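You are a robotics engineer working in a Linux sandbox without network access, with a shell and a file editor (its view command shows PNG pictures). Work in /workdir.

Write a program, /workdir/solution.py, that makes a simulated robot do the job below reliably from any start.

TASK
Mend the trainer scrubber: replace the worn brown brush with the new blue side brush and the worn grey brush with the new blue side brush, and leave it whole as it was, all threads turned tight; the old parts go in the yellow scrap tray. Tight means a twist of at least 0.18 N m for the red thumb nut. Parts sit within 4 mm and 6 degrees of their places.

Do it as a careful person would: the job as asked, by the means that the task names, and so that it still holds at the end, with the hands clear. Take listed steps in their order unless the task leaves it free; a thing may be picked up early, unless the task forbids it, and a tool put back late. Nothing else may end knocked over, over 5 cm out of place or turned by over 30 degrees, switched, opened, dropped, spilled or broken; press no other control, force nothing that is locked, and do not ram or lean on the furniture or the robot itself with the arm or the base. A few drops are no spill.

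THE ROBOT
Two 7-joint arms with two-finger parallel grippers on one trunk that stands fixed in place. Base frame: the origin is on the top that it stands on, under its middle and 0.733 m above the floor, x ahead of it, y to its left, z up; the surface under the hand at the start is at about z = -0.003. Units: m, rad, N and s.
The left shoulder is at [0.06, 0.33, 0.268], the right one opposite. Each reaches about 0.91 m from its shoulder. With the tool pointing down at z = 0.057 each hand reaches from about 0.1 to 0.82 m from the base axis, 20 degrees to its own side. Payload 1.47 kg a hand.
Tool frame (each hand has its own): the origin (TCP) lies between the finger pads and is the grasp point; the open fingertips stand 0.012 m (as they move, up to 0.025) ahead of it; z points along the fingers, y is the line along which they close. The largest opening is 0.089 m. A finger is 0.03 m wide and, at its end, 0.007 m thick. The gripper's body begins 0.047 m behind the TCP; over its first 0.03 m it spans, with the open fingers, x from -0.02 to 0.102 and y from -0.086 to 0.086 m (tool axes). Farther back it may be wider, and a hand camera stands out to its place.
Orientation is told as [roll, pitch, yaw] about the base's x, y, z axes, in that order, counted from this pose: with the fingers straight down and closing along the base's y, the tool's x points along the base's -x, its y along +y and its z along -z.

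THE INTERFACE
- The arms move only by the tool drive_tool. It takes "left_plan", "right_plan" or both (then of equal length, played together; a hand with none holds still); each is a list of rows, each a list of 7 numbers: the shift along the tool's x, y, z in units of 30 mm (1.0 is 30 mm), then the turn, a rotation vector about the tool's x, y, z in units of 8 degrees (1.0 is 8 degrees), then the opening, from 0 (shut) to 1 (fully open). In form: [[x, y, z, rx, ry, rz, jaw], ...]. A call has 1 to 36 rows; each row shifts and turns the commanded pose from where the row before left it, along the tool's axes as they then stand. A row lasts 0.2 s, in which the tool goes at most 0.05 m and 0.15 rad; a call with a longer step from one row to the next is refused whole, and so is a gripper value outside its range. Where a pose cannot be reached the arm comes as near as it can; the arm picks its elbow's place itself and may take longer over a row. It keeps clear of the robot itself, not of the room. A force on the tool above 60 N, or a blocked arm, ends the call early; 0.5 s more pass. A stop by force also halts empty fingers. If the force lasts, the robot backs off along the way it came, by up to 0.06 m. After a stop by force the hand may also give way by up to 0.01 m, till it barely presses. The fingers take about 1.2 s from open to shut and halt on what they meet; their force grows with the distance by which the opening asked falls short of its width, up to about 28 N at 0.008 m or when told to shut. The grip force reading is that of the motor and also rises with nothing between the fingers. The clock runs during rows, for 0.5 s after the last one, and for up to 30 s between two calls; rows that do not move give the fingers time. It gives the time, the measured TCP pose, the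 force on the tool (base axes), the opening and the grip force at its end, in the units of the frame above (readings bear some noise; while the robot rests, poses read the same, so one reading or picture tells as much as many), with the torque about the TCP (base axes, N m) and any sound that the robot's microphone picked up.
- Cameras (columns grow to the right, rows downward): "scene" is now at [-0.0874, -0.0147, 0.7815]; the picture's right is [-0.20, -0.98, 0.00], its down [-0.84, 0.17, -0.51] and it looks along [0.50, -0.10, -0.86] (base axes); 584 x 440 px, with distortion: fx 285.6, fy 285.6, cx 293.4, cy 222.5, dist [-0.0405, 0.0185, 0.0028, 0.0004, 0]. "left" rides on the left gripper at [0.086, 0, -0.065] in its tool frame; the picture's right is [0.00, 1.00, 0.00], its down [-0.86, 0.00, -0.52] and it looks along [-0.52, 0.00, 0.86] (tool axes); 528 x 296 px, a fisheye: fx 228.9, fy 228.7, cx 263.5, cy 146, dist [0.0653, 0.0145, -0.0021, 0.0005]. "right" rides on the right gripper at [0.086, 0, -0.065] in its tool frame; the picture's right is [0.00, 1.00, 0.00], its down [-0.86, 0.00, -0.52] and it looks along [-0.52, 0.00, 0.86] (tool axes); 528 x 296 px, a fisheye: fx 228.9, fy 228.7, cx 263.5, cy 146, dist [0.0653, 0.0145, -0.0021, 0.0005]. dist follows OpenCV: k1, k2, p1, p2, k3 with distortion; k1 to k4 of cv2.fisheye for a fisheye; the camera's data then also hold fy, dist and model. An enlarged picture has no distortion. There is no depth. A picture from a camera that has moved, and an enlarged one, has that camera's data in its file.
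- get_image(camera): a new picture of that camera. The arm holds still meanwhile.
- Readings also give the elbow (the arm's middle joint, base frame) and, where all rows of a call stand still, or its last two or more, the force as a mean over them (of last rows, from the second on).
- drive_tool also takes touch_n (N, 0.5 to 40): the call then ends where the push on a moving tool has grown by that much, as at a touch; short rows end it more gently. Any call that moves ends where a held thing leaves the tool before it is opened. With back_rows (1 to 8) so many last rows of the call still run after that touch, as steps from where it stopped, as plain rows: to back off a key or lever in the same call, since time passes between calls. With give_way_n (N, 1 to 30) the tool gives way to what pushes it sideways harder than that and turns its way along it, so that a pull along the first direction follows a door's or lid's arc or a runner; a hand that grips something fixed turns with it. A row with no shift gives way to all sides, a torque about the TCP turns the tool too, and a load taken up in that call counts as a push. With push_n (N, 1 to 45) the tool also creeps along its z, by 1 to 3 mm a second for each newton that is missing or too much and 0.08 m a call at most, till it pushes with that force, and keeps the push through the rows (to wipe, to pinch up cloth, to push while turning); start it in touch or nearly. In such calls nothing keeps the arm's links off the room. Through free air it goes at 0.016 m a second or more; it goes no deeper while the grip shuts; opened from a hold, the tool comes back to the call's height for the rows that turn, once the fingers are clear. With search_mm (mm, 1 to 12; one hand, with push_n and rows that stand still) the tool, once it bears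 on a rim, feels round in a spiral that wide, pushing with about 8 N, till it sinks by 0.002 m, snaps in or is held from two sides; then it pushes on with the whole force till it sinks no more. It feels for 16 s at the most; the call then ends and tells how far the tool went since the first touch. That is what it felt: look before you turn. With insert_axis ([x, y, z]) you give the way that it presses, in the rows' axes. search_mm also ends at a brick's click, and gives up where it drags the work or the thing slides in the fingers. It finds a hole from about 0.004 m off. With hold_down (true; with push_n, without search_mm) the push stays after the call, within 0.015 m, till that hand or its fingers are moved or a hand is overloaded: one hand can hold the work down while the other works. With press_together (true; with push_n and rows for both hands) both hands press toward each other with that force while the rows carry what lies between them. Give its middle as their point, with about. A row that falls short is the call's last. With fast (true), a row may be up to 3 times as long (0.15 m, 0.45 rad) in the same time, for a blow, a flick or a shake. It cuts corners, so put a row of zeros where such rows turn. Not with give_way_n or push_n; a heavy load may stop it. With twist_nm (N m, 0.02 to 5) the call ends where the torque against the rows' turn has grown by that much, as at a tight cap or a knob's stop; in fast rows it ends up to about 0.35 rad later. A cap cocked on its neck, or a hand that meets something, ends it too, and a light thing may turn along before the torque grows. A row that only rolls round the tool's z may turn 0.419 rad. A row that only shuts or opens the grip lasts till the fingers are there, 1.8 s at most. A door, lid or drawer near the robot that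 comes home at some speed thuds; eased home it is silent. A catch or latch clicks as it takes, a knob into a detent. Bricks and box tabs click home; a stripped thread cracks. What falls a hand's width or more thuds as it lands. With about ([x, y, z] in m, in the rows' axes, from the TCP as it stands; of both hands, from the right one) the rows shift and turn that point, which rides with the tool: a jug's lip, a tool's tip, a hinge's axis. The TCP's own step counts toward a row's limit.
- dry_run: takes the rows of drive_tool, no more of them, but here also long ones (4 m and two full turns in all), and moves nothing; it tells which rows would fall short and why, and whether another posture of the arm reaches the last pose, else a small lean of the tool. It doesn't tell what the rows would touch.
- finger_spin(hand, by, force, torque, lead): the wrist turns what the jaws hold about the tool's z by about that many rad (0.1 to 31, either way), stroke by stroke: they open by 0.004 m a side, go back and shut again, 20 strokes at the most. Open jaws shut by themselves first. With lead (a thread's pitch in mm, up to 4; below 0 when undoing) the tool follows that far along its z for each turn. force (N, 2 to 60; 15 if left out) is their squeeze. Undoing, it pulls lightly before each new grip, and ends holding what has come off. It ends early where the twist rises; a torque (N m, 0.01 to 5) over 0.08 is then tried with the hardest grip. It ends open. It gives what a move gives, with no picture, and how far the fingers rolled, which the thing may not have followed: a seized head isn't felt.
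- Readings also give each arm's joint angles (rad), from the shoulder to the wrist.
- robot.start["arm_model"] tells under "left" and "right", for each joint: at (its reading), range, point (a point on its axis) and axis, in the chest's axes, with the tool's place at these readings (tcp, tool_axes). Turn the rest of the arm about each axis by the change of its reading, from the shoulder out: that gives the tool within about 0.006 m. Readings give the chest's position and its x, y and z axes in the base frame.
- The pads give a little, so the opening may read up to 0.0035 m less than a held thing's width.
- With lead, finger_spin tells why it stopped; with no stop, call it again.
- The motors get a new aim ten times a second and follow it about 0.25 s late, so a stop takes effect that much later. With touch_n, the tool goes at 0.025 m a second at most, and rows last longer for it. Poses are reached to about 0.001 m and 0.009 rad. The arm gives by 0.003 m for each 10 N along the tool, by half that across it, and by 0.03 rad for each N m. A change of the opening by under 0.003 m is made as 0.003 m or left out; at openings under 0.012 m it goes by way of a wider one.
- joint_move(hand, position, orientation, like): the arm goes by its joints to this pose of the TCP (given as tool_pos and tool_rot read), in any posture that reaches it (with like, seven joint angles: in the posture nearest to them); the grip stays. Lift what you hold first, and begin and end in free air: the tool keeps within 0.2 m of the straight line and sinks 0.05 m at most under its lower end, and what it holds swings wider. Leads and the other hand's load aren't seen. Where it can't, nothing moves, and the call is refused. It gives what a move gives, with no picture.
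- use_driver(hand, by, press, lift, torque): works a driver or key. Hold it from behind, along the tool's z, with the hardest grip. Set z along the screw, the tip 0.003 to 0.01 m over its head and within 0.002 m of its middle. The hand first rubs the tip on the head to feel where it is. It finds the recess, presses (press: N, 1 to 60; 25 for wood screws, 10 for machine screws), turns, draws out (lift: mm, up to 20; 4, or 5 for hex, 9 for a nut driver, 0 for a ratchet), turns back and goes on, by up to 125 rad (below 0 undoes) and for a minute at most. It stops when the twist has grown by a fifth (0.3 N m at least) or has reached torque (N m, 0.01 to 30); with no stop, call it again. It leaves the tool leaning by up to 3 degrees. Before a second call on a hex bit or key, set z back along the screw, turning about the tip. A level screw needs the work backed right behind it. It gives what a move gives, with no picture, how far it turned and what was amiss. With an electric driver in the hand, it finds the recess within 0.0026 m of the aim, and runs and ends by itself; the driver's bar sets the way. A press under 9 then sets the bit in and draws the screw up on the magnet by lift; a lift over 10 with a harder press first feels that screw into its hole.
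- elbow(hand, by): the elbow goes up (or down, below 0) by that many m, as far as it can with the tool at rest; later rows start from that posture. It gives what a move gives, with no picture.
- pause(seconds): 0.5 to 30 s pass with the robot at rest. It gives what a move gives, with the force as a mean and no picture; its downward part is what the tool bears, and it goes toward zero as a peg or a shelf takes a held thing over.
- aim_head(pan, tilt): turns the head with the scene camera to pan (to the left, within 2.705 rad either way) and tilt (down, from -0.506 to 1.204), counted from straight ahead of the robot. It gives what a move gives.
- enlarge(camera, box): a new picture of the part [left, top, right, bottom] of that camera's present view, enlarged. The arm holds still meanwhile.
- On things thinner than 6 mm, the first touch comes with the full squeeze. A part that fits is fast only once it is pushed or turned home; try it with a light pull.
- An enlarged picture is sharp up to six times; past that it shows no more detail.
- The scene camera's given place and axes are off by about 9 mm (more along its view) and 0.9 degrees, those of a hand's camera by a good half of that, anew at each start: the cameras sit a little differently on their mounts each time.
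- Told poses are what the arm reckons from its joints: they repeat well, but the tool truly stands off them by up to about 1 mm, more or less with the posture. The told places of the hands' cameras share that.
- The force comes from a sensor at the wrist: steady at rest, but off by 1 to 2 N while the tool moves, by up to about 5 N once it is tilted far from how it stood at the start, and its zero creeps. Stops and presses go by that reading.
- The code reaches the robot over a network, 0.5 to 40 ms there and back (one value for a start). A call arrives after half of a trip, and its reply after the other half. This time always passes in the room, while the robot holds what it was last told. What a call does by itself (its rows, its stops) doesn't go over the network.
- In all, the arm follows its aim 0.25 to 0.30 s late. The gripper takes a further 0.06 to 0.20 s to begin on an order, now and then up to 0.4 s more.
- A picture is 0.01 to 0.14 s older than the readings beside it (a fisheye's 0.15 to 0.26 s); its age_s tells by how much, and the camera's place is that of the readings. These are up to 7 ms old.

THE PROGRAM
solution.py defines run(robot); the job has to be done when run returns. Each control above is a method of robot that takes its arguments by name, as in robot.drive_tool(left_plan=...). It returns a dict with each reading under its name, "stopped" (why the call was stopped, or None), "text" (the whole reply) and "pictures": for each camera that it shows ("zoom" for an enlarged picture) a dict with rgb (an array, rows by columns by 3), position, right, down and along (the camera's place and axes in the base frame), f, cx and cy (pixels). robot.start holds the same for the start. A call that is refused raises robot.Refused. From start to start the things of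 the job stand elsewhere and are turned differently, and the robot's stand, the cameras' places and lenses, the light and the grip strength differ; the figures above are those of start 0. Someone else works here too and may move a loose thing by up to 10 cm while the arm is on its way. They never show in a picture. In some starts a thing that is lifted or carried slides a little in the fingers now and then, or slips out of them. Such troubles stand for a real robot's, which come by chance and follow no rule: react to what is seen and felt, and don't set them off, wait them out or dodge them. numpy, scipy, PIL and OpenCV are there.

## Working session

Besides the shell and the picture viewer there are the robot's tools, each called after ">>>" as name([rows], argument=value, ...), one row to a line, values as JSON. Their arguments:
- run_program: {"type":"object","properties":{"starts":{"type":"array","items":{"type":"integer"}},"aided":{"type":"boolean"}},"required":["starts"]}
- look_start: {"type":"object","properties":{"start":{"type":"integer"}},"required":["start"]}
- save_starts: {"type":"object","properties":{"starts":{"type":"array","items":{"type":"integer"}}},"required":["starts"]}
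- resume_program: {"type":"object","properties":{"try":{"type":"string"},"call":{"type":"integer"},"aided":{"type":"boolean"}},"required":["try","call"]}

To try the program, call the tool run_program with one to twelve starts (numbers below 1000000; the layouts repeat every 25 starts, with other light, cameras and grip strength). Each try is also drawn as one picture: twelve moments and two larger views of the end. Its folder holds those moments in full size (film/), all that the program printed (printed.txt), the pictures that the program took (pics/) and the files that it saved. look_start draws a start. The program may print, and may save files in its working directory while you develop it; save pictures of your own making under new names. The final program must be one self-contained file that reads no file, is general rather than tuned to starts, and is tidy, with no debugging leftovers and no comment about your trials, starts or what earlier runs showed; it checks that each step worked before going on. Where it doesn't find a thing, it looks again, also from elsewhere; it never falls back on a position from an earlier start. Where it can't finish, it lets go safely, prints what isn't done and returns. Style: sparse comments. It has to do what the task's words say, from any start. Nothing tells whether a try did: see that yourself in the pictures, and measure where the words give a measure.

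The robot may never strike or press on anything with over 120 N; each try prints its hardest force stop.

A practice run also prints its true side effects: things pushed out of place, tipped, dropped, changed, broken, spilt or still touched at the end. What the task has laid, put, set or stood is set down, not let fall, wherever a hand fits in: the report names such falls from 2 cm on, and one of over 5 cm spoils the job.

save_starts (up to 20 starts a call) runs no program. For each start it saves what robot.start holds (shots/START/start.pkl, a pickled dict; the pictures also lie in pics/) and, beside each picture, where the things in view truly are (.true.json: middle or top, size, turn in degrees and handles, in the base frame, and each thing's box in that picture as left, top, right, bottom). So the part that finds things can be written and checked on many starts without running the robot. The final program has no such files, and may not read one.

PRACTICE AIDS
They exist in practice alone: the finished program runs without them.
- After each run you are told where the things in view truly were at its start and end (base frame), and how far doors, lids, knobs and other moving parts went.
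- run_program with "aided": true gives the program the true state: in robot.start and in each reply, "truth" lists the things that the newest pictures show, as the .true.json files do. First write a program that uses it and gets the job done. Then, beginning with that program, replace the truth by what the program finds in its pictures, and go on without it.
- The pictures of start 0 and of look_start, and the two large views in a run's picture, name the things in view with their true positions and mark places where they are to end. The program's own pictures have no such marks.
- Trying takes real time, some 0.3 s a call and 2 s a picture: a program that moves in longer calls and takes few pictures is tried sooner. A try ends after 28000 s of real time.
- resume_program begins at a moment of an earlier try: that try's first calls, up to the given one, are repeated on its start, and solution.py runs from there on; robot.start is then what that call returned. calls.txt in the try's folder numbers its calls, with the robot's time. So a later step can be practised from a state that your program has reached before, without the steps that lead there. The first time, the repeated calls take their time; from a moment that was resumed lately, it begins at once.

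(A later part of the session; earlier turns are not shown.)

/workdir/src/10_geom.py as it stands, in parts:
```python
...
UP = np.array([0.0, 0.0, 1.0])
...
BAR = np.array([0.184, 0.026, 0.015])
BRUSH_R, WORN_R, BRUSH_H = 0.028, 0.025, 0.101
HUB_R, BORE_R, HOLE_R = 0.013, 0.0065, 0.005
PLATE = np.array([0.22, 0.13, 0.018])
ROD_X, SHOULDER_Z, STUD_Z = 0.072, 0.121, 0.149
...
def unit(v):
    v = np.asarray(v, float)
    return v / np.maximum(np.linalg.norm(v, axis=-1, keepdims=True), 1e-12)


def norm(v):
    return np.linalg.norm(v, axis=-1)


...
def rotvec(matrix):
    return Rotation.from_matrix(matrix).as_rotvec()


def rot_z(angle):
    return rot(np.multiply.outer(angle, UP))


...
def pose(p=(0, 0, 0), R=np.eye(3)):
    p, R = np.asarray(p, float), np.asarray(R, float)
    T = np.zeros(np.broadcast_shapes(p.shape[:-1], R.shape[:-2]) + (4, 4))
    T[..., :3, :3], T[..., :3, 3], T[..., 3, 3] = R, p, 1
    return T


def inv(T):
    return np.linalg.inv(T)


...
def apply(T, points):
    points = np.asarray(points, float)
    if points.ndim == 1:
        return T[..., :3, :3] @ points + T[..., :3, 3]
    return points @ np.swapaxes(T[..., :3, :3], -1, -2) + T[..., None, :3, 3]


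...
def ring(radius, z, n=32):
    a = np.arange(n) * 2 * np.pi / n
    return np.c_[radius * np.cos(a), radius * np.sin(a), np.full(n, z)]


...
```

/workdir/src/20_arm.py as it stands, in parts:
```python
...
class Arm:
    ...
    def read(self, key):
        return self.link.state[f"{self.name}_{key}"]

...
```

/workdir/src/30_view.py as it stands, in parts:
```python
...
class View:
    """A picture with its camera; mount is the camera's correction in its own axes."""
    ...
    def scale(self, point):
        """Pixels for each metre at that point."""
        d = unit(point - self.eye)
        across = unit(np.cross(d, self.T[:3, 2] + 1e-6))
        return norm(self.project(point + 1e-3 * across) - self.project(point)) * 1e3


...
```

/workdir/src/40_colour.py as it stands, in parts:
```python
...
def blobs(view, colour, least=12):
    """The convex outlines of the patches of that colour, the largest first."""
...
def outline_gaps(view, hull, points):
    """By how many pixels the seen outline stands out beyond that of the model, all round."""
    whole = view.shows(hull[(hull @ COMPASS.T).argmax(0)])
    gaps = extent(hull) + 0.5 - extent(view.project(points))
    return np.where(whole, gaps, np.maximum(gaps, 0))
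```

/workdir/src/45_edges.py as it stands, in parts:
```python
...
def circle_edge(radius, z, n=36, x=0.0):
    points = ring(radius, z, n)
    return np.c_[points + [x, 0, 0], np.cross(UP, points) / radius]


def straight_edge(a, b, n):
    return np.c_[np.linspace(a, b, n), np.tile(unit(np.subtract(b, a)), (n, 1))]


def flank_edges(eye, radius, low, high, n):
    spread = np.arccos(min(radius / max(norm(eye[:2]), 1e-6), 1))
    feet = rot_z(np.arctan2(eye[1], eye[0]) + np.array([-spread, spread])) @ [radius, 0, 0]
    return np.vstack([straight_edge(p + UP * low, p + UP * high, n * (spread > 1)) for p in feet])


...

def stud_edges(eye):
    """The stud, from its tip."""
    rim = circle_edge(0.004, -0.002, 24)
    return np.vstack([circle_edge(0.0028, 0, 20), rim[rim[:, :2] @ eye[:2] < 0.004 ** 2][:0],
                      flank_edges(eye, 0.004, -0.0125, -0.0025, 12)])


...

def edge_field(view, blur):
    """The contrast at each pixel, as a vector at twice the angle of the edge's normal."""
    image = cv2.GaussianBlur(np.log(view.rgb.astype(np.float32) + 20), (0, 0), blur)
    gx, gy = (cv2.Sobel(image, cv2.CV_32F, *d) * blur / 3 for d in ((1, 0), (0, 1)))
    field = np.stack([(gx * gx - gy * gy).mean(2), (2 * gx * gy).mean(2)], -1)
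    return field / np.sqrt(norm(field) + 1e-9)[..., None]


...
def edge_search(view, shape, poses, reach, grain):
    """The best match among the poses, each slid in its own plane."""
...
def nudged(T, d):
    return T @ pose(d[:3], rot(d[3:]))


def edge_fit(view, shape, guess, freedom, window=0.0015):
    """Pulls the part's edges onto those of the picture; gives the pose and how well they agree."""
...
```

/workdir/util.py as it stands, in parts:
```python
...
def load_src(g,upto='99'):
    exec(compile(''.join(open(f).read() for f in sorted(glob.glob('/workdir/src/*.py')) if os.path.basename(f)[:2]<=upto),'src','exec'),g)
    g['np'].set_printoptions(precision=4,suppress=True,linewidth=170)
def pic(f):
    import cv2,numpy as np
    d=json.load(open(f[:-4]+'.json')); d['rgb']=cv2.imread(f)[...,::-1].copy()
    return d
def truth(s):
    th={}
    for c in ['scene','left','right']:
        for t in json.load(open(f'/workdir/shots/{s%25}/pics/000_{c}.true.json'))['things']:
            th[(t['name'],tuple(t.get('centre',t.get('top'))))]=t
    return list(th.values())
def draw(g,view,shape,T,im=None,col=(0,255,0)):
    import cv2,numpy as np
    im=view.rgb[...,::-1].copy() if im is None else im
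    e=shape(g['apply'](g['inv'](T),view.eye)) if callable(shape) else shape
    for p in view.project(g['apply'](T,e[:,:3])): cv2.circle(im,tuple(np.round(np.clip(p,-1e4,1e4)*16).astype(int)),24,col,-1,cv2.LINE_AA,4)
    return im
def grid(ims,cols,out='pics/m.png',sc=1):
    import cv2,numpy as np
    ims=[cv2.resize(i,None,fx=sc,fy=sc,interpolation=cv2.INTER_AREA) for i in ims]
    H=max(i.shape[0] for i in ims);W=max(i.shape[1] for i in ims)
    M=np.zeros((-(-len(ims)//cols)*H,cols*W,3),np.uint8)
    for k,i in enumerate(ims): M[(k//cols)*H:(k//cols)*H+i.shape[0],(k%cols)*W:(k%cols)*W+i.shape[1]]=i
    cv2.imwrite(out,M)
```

```bash
cd /workdir && cat > t_cal.py <<'E'
from util import *
load_src(globals())
ims=[]
NUT=np.vstack([ring(NUT_R,s*NUT_H/2) for s in (-1,1)])
def fitnut(v,c):
    hl=blobs(v,'red')[0]
    p=least_squares(lambda p:np.r_[outline_gaps(v,hl,NUT+p)/v.scale(c)/0.001,(p[2]-c[2])/0.002],c,x_scale=1e-3,loss='soft_l1').x
    T=edge_search(v,nut_edges,[pose(p)],0.005,0.0005)
    return edge_fit(v,nut_edges,T,[0.01,0.01,0.01,0,0,0])
for f in sys.argv[1:]:
  D=pickle.load(open(f+'/data.pkl','rb'))
  for h in ('left','right'):
    obs=[(np.array(c),View(p)) for c,p,T in D['cal'][h] if not isinstance(c,str)]
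    keys=sorted({tuple(c) for c,_ in obs}); E=[]
    for c,v in obs:
        t=time.time(); T,s=fitnut(v,c); print((T[:3,3]-c)*1e3,'%.2f %.2fs'%(s,time.time()-t)); ims.append(draw(globals(),v,nut_edges,T)); E.append(apply(inv(v.T),T[:3,3]))
    def res(x):
        M=pose(x[:3],rot(x[3:6])); r=[x[:3]/0.005,x[3:6]/0.01]
        for (c,v),e in zip(obs,E):
            k=keys.index(tuple(c)); g=apply(inv(v.told@M),c+x[6+3*k:9+3*k])-e; d=unit(e)
            r.append((g-d*(g@d)*0.75)/0.0003)
        return np.concatenate(r)
    s=least_squares(res,np.zeros(6+3*len(keys)),x_scale=1e-3)
    print(h,'mm',s.x[:3]*1e3,'deg',np.degrees(s.x[3:6]),'nuts',s.x[6:]*1e3,'res',norm(s.fun[6:].reshape(-1,3))*0.3)
grid(ims[:8],4,sc=0.7)
E
python t_cal.py runs/009_start0
```

```text
[ 5.1868  1.9858 -0.1471] 0.57 0.16s
[-1.4321 -5.6187  1.4322] 0.57 0.11s
[ 5.2802 -3.021   0.8917] 0.53 0.12s
[ 3.169   5.0244 -0.5235] 0.57 0.12s
[-4.5217  3.3668 -0.935 ] 0.56 0.12s
left mm [4.8275 3.2767 1.921 ] deg [ 0.2785  0.0559 -0.0967] nuts [-0.0154 -0.0638 -0.588 ] res [0.1348 0.2367 0.332  0.258  0.3699]
[3.0273 6.3371 7.8125] 0.59 0.12s
[ 1.068  -8.0907  7.0207] 0.55 0.11s
[7.1278 2.6734 7.9419] 0.54 0.12s
[-1.2222  7.3005  7.6824] 0.53 0.12s
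[-10.1742   2.9735   7.0148] 0.60 0.12s
right mm [-1.2074  7.2425  4.3582] deg [0.1084 1.0426 0.4343] nuts [-1.8343 -0.1233  8.2933] res [0.5543 0.6232 1.1123 0.5771 0.4473]
```

View /workdir/pics/m.png

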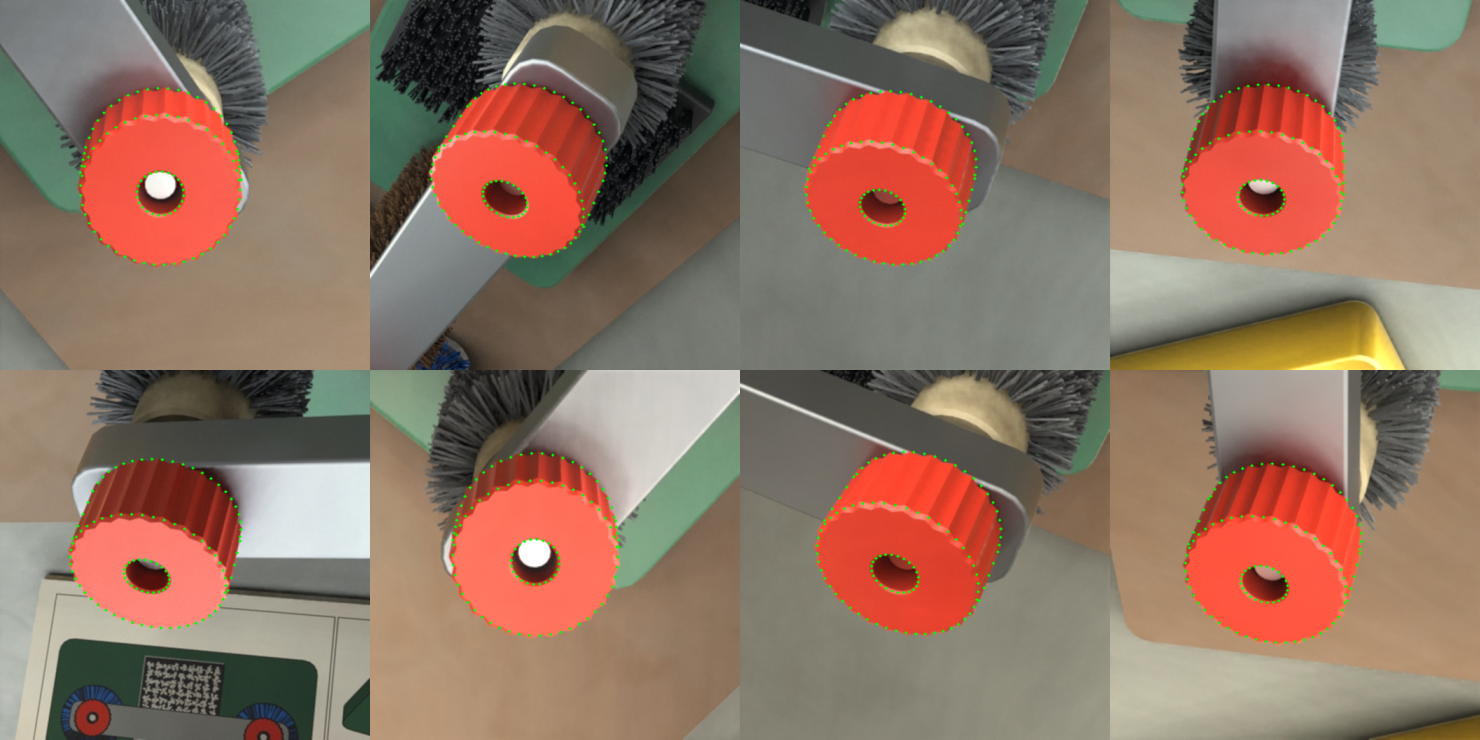

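```bash
cd /workdir && sed -i 's|r=\[x\[:3\]/0.005,x\[3:6\]/0.01\]|r=[x[:3]/0.008,x[3:6]/0.015,[x[8]/0.0003]]|' t_cal.py && python t_cal.py runs/009_start0 | grep mm
cat > t_sz.py <<'E'
from util import *
load_src(globals())
D='runs/010_start19/pics/'
V=lambda n,M=np.eye(4):View(pic(D+'%03d_zoom.png'%n),M)
zb=0.0117
Y=lambda p,y=0:pose(p,rot_z(np.radians(y)))
obs=[(60,nut_edges,Y([0.309,-0.019,zb+0.0085])),(104,nut_edges,Y([0.39,-0.019,zb+0.0085])),
(110,bar_edges,Y([0.349,0.147,zb+0.1285],-92)),(131,bar_edges,Y([0.359,-0.074,zb+0.0075],-2)),
(111,stud_edges,Y([0.351,0.219,zb+0.149])),(112,stud_edges,Y([0.347,0.075,zb+0.149])),
(136,hub_edges,Y([0.351,0.219,zb+0.0685])),(160,hub_edges,Y([0.347,0.075,zb+0.0685])),
(180,stud_edges,Y([0.351,0.219,zb+0.149])),(187,hub_edges,Y([0.288,0.376,zb+0.0505])),(217,hub_edges,Y([0.419,0.356,zb+0.0505])),(213,hub_edges,Y([0.35,0.22,zb+0.0685]))]
M=np.eye(4)
for it in range(3):
    E=[];ims=[]
    for n,sh,T0 in obs:
        v=V(n,M); t=time.time()
        T=edge_search(v,sh,[T0],0.012,0.0008 if sh is bar_edges else 0.0005)
        T,s=edge_fit(v,sh,T,[0.01,0.01,0.01 if it==0 else 0.003,0,0,0.02*(sh is bar_edges)])
        E.append(apply(inv(v.T),T[:3,3])); ims.append(draw(globals(),v,sh,T))
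        if it==2: print(n,sh.__name__,(T-T0)[:3,3]*1e3,'%.2f %.2fs'%(s,time.time()-t))
    def res(x):
        r=[x[:3]/0.008,x[3:6]/0.015]
        for (n,sh,T0),e,v in zip(obs,E,VV):
            g=apply(inv(nudged(v.told,x)),T0[:3,3])-e; d=unit(e)
            r.append((g-d*(g@d)*(0.5 if sh is nut_edges else 0.97))/0.0005)
        return np.concatenate(r)
    VV=[V(o[0]) for o in obs]
    s=least_squares(res,np.zeros(6),x_scale=1e-3,loss='soft_l1'); M=nudged(np.eye(4),s.x)
print(s.x); np.save('pics/M19.npy',M)
grid(ims[2:4]+ims[4:7]+ims[8:10]+ims[11:],4,sc=0.8)
E
python t_sz.py
```

```text
60 nut_edges [-0.4434 -0.9001  0.1421] 0.60 0.12s
104 nut_edges [-0.9398  0.6004  0.0153] 0.57 0.12s
110 bar_edges [ 1.1389  0.6534 -0.5792] 0.61 0.09s
131 bar_edges [-0.1958 -0.2393 -1.3132] 0.76 0.09s
111 stud_edges [ 8.5979 -0.7104  1.2233] 0.54 0.09s
112 stud_edges [0.8031 0.1005 1.6622] 0.78 0.10s
136 hub_edges [0.179  0.2802 0.3504] 0.45 0.10s
160 hub_edges [-0.5177 -2.268   3.3944] 0.50 0.11s
180 stud_edges [ 1.1319 -0.0165  1.2675] 0.66 0.13s
187 hub_edges [ 4.6384 -1.3078  4.8203] 0.52 0.13s
217 hub_edges [ 4.6416 -1.4106  5.3191] 0.52 0.13s
213 hub_edges [1.1039 0.4074 2.7919] 0.45 0.12s
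[ 0.0026 -0.0014  0.0016 -0.008  -0.0252 -0.0165]Traceback (most recent call last):
  File "/workdir/t_cal.py", line 24, in <module>
    print(h,'mm',s.x[:3]*1e3,'deg',np.degrees(s.x[3:6]),'nuts',s.x[6:]*1e3,'res',norm(s.fun[6:].reshape(-1,3))*0.3)
                                                                                      ~~~~~~~~~~~~~~~~~^^^^^^
ValueError: cannot reshape array of size 16 into shape (3)
```

View /workdir/pics/m.png

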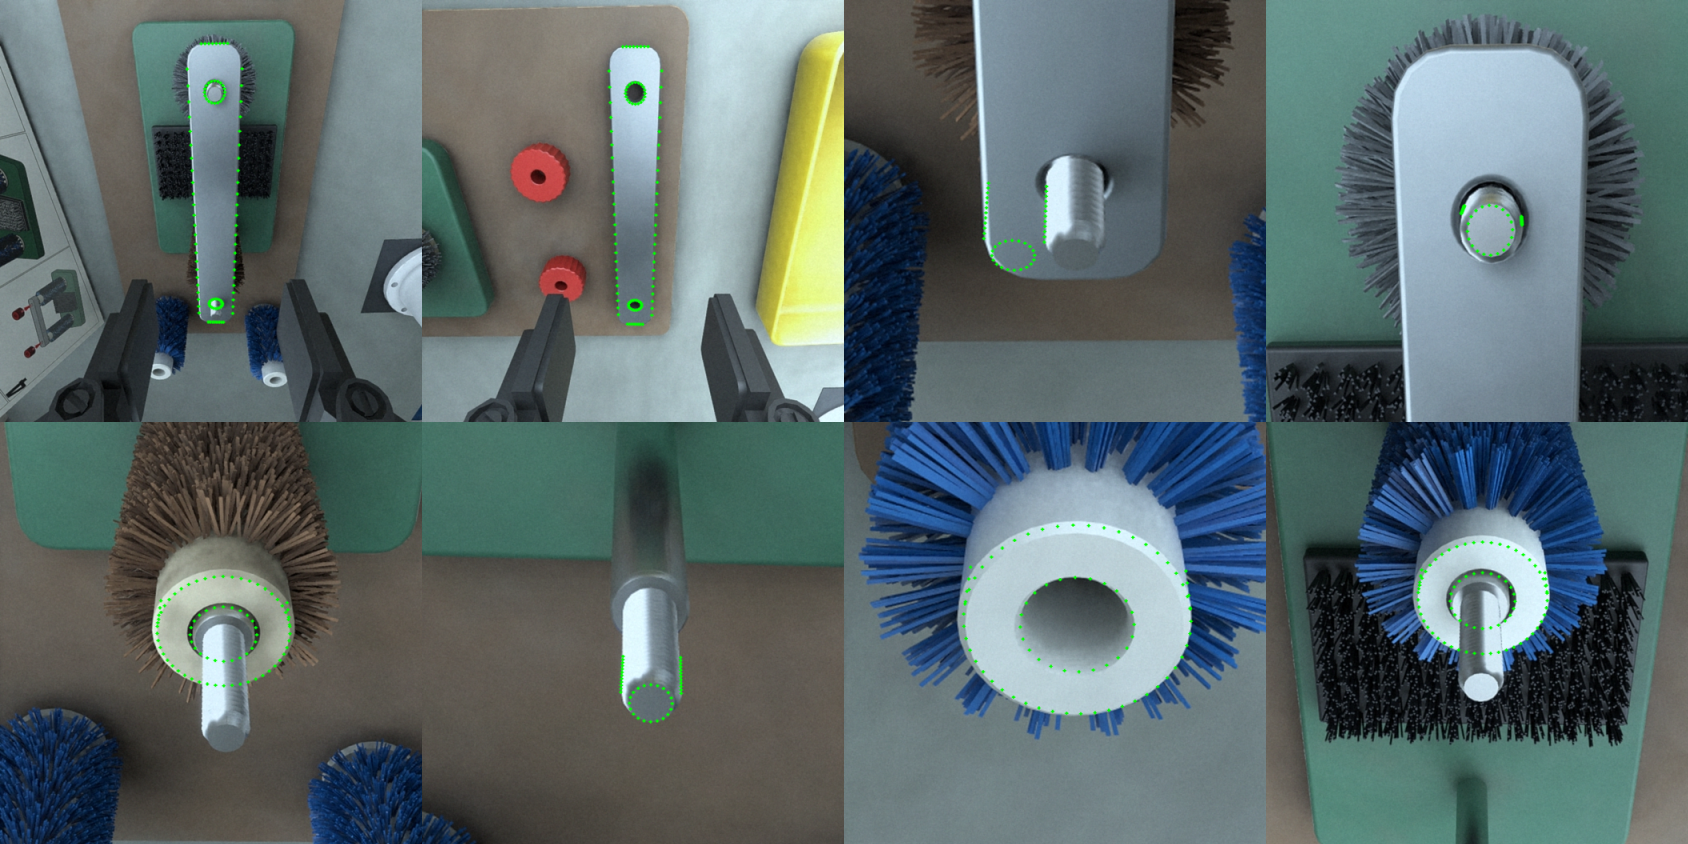

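```bash
cd /workdir && python - <<'E'
import re
s=open('src/45_edges.py').read()
a=s.index('def stud_edges'); b=s.index('def edge_field')
s=s[:a]+'''def rim_edge(eye, radius, z, chamfer, n):
    """The chamfered top of a cylinder: its outline on the far side, the chamfer's foot on the near side."""
    outer, inner = circle_edge(radius, z - chamfer, n), circle_edge(radius - chamfer, z, n)
    facing = np.sum((eye - outer[:, :3]) * (unit(outer[:, :3] * [1, 1, 0]) + UP), 1) > 0
    return np.where(facing[:, None], outer, inner)


def stud_edges(eye):
    """The stud, from its tip."""
    return np.vstack([circle_edge(0.0028, 0, 24), flank_edges(eye, 0.004, -0.0125, -0.0025, 10)])


def hub_edges(eye):
    top = BRUSH_H / 2
    return np.vstack([rim_edge(eye, HUB_R, top, 0.001, 48), circle_edge(BORE_R, top, 24),
                      flank_edges(eye, HUB_R, top - 0.009, top - 0.002, 4)])


def bar_edges(eye):
    x, y, z = BAR / 2 - [0.0002, 0.0002, 0.0004]
    edges = []
    for s in (-1, 1):
        edges += [straight_edge([0.01 - x, s * y, z], [x - 0.01, s * y, z], 24),
                  straight_edge([s * x, -0.005, z], [s * x, 0.005, z], 8), circle_edge(HOLE_R, z, 20, s * ROD_X)]
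    return np.vstack(edges)


def plate_edges(eye):
    edges = []
    for axis, s in itertools.product((0, 1), (-1, 1)):
        out, along = s * np.eye(3)[axis], np.eye(3)[1 - axis] * (PLATE[1 - axis] / 2 - 0.015)
        middle = out * PLATE[axis] / 2 + UP * (0.001 if eye @ out > PLATE[axis] / 2 else PLATE[2] - 0.001)
        edges.append(straight_edge(middle - along, middle + along, 30))
    return np.vstack(edges)


'''+s[b:]
open('src/45_edges.py','w').write(s)
E
sed -i 's/^HUB_R, BORE_R, HOLE_R = .*/HUB_R, BORE_R, HOLE_R = 0.014, 0.007, 0.005/' src/10_geom.py
sed -i 's/T=edge_search(v,sh,\[T0\],0.012,/T=edge_search(v,sh,[T0],0.012 if it==0 else 0.003,/; s/^M=np.eye(4)/obs+=[(n,plate_edges,Y([0.349,0.147,zb],-92)) for n in (110,)]\nM=np.eye(4)/; s/0.02\*(sh is bar_edges)/0.02*(sh in (bar_edges,plate_edges))/' t_sz.py
cat >> t_sz.py <<'E'
# held parts
for n,sh,T0 in [(119,bar_edges,Y([0.35,0.148,0.18],-92)),(241,bar_edges,Y([0.349,0.147,0.176],-92)),(143,hub_edges,Y([0.352,0.219,0.224])),(194,hub_edges,Y([0.287,0.375,0.078])),(201,hub_edges,Y([0.352,0.219,0.207])),(228,hub_edges,Y([0.347,0.075,0.22])),(182,plate_edges,Y([0.349,0.147,zb],-92)),(201,plate_edges,Y([0.349,0.147,zb],-92)),(228,plate_edges,Y([0.348,0.147,zb],-91)),(241,plate_edges,Y([0.348,0.147,zb],-91)),(248,plate_edges,Y([0.348,0.147,zb],-91))]:
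    v=View(pic(D+'%03d_left.png'%n),M)
    T=edge_search(v,sh,[T0],0.006,0.001); T,s=edge_fit(v,sh,T,[0.01,0.01,0.01,0.03,0.03,0.02*(sh is not hub_edges)] if sh is not plate_edges else [.01,.01,.002,0,0,.03])
    print(n,sh.__name__,(T-T0)[:3,3]*1e3,np.degrees(rotvec((inv(T0)@T)[:3,:3])),'%.2f'%s)
E
python t_sz.py;  sed -i 's/s.fun\[6:\]/s.fun[7:]/' t_cal.py;  python t_cal.py runs/009_start0 | grep mm
```

```text
60 nut_edges [-0.0479 -0.5494  0.1286] 0.55 0.08s
104 nut_edges [-0.4957  0.7261  0.1955] 0.55 0.07s
110 bar_edges [ 0.9214  0.0736 -0.2049] 0.63 0.08s
131 bar_edges [ 0.5121 -0.8852 -1.8483] 0.78 0.08s
111 stud_edges [ 0.4233  0.8092 -0.7511] 0.51 0.07s
112 stud_edges [0.632  0.067  2.6714] 0.76 0.07s
136 hub_edges [ 0.6393 -0.0639  0.7705] 0.66 0.06s
160 hub_edges [-0.4339 -0.3478  0.516 ] 0.67 0.06s
180 stud_edges [ 0.7672 -0.2284  1.6847] 0.64 0.07s
187 hub_edges [ 0.9002 -0.3743  0.0465] 0.72 0.08s
217 hub_edges [ 0.9145 -0.4361  0.5253] 0.79 0.07s
213 hub_edges [ 0.9711 -0.3054  0.9008] 0.67 0.06s
110 plate_edges [ 0.422   0.6408 -1.9639] 0.50 0.07s
[-0.0018 -0.0004  0.0009 -0.0026  0.001   0.0068]
119 bar_edges [ 0.5386 -0.6934 -0.3605] [-0.0995  0.0391  0.1133] 0.60
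241 bar_edges [ 1.6588  0.1585 -0.1134] [-0.0454 -0.0632  0.028 ] 0.64
143 hub_edges [ 0.4622 -1.1911  0.3698] [-0.5787 -0.5095  0.    ] 0.48
194 hub_edges [ 0.8791  0.4079 -0.1062] [-0.8291 -0.1451  0.    ] 0.55
201 hub_edges [0.5122 0.595  0.3491] [ 0.0553 -0.8304  0.    ] 0.51
228 hub_edges [ 0.6606 -1.0328  0.7572] [-0.3439 -0.0083  0.    ] 0.51
182 plate_edges [ 0.6365 -1.1113 -0.7731] [ 0.      0.     -0.1843] 0.33
201 plate_edges [ 2.2398 -2.6559 -0.0628] [0.     0.     0.2859] 0.41
228 plate_edges [ 0.7377 -1.4436 -0.4894] [0.     0.     0.3621] 0.33
241 plate_edges [ 1.4501 -6.9371 -1.3705] [ 0.      0.     -0.0008] 0.33
248 plate_edges [-0.3338  0.6769 -0.9947] [0.     0.     0.1075] 0.46
left mm [4.6678 3.732  1.5621] deg [ 0.3078  0.075  -0.1007] nuts [-0.0197 -0.0094 -0.0321] res [0.1389 0.2394 0.3669 0.2226 0.3744]
right mm [ 1.0775  3.1508 10.1947] deg [0.4671 0.7939 0.1387] nuts [-0.9237 -0.1618  0.4057] res [1.2882 0.5699 1.8265 0.3955 0.4929]
```

```bash
cd /workdir && python - <<'E'
from util import *
load_src(globals())
D=pickle.load(open('runs/009_start0/data.pkl','rb'))
for h in ('left','right'):
    for c,p,T in D['cal'][h]:
        print(h,p.get('age_s'),(inv(T)@View(p).T)[:3,3]*1e3)
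print([k for k in p])
E
grep -n "enlarge\|get_image" -B1 runs/009_start0/calls.txt | tail -32 | tr '\n' ' '; grep "^cal r" runs/009_start0/log.txt | cut -c1-200
```

```text
left 0.199 [ 86.4639   0.2832 -64.1327]
left 0.219 [ 86.3873   0.3467 -64.0322]
left 0.216 [ 86.3676  -0.026  -64.2568]
left 0.23 [ 86.0933   0.2323 -64.2082]
left 0.197 [ 86.2682  -0.1445 -64.2445]
left 0.198 [ 85.9476   0.2014 -64.1039]
right 0.235 [ 87.0409  -0.0349 -64.8614]
right 0.245 [ 87.0409  -0.0349 -64.8614]
right 0.227 [ 86.9201   0.1092 -65.0215]
right 0.228 [ 87.2713   0.0077 -64.9552]
right 0.228 [ 86.9843   0.138  -64.9594]
right 0.229 [ 87.2214   0.5395 -64.8523]
['position', 'right', 'down', 'along', 'f', 'cx', 'cy', 'age_s', 'rgb']
7:7 3.7 s get_image 8-8 4.8 s drive_tool 9:9 4.8 s get_image 10:10 4.9 s get_image -- 13-13 15.9 s aim_head 14:14 15.9 s get_image -- 16-16 19.7 s drive_tool 17:17 19.7 s get_image 18:18 19.7 s enlarge 19-19 23.3 s drive_tool 20:20 23.3 s enlarge -- 22-22 26.6 s drive_tool 23:23 26.6 s enlarge 24-24 29.4 s drive_tool 25:25 29.4 s enlarge 26-26 32.1 s drive_tool 27:27 32.1 s enlarge -- 29-29 39.0 s drive_tool 30:30 39.0 s get_image 31:31 39.0 s enlarge 32-32 43.4 s drive_tool 33:33 43.4 s enlarge 34-34 46.0 s drive_tool 35:35 46.0 s enlarge 36-36 48.9 s drive_tool 37:37 48.9 s enlarge 38-38 51.5 s drive_tool 39:39 51.5 s enlarge cal r t 39.0 rt 28 p [0.4956, -0.0303, 0.3047] r [0.0, -0.003, -2.54] F [-0.1 -0.3  0.1] T [0.05, -0.02, 0.01] w 0.0888 g 0.1 j 0.148 0.019  
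cal r t 43.4 rt 32 p [0.4759, -0.0431, 0.2199] r [-0.319, -0.145, 1.768] F [-0.1 -0.1  0.3] T [0.05, -0.01, 0.01] w 0.0888 g 0.2 j 0.148 1.983  
cal r t 46.0 rt 34 p [0.5283, -0.0591, 0.2769] r [-0.22, -0.281, 3.077] F [0.  0.2 0. ] T [-0.07, -0.02, 0.03] w 0.0888 g 0.0 j 0.11 0.45  
cal r t 48.9 rt 36 p [0.5004, -0.0259, 0.2142] r [-0.068, -0.075, -1.836] F [0.  0.2 0.4] T [-0.03, 0.0, 0.01] w 0.0888 g 0.0 j 0.281 -0.639  
cal r t 51.5 rt 38 p [0.4847, -0.0014, 0.2397] r [-0.221, -0.274, -0.51] F [ 0.1 -0.3  0. ] T [0.08, 0.05, -0.01] w 0.0888 g 0.1 j 0.377 -1.642  
```

```bash
cd /workdir && head -14 exp/e4.py; python - <<'E'
from util import *
import numpy as np
for s in list(range(23))+[24]:
    t=truth(s); b=[x for x in t if 'base' in x['name']][0]; o=[]
    for x in t:
        if x['name']=='scrap tray': o.append('T%s %d'%(x['top'][:2],x['yaw']))
        if 'board' in x['name']:
            a=np.radians(b['yaw']); d=np.array(x['centre'][:2])-b['centre'][:2]; o.append('bd %.0f %.0f %d'%(1e3*(d@[np.cos(a),np.sin(a)]),1e3*(d@[-np.sin(a),np.cos(a)]),x['yaw']-b['yaw']))
        if not any(k in x['name'] for k in('scrub','brush','nut','tray','bar')): o.append(x['name'][:14])
    print(s,*o,end=' | ')
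E
```

```text
def run(robot):
    L=Link(robot); P=Planner(L); true_world(P,robot.start['truth'])
    data={'stereo':[], 'cal':{}, 'truth':list(robot.start['truth'])}
    def both(goals):
        n=max(len(line(a.aim,g,0.04)) for a,g in zip(P.arms,goals))
        plans={}
        for a,g in zip(P.arms,goals):
            w=line(a.aim,g,0.04); w=np.concatenate([w,np.tile(g,(n-len(w),1,1))])
            plans[a.name+'_plan']=a.rows(w); a.aim=g
        L('drive_tool',**plans)
    both([pose([*a.aim[:2,3],0.47],rot_z(0.2*a.side)@DOWN) for a in P.arms])
    for d in ([0.38,0.17],[0.33,0.245],[0.29,0.17]):
        both([pose([d[0],d[1]*a.side,0.53],rot_z(0.2*a.side)@DOWN) for a in P.arms])
        for a in P.arms: show(a,'stereo')
0 T[0.188, -0.005] -157 bd -10 10 0 | 1 T[0.157, -0.019] -177 | 2 T[0.825, -0.042] -5 | 3 T[0.148, -0.077] 161 bd -10 10 0 | 4 T[0.877, 0.156] 4 bd -10 10 0 | 5 T[0.559, -0.402] -34 bd -10 10 0 | 6 T[0.161, -0.055] 179 bd -10 10 0 | 7 T[0.788, 0.048] 26 | 8 T[0.627, -0.419] -61 bd -11 9 0 | 9 T[0.154, -0.027] 178 | 10 T[0.804, 0.103] 5 bd -10 10 0 | 11 T[0.883, -0.068] 12 | 12 T[0.328, -0.239] -104 | 13 T[0.877, 0.112] 18 bd -10 10 0 | 14 T[0.188, -0.006] 169 | 15 T[0.826, 0.112] 19 bd -10 10 0 | 16 T[0.877, 0.03] -20 | 17 T[0.625, -0.372] -13 bd -11 9 0 | 18 T[0.835, 0.001] -13 bd -10 10 0 | 19 T[0.355, -0.239] -88 bd -10 10 0 | 20 T[0.789, 0.054] -16 bd -10 11 0 | 21 T[0.848, -0.053] 1 bd -10 9 0 | 22 T[0.348, -0.266] -89 | 24 T[0.858, -0.03] 12 bd -10 10 0 | 
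```

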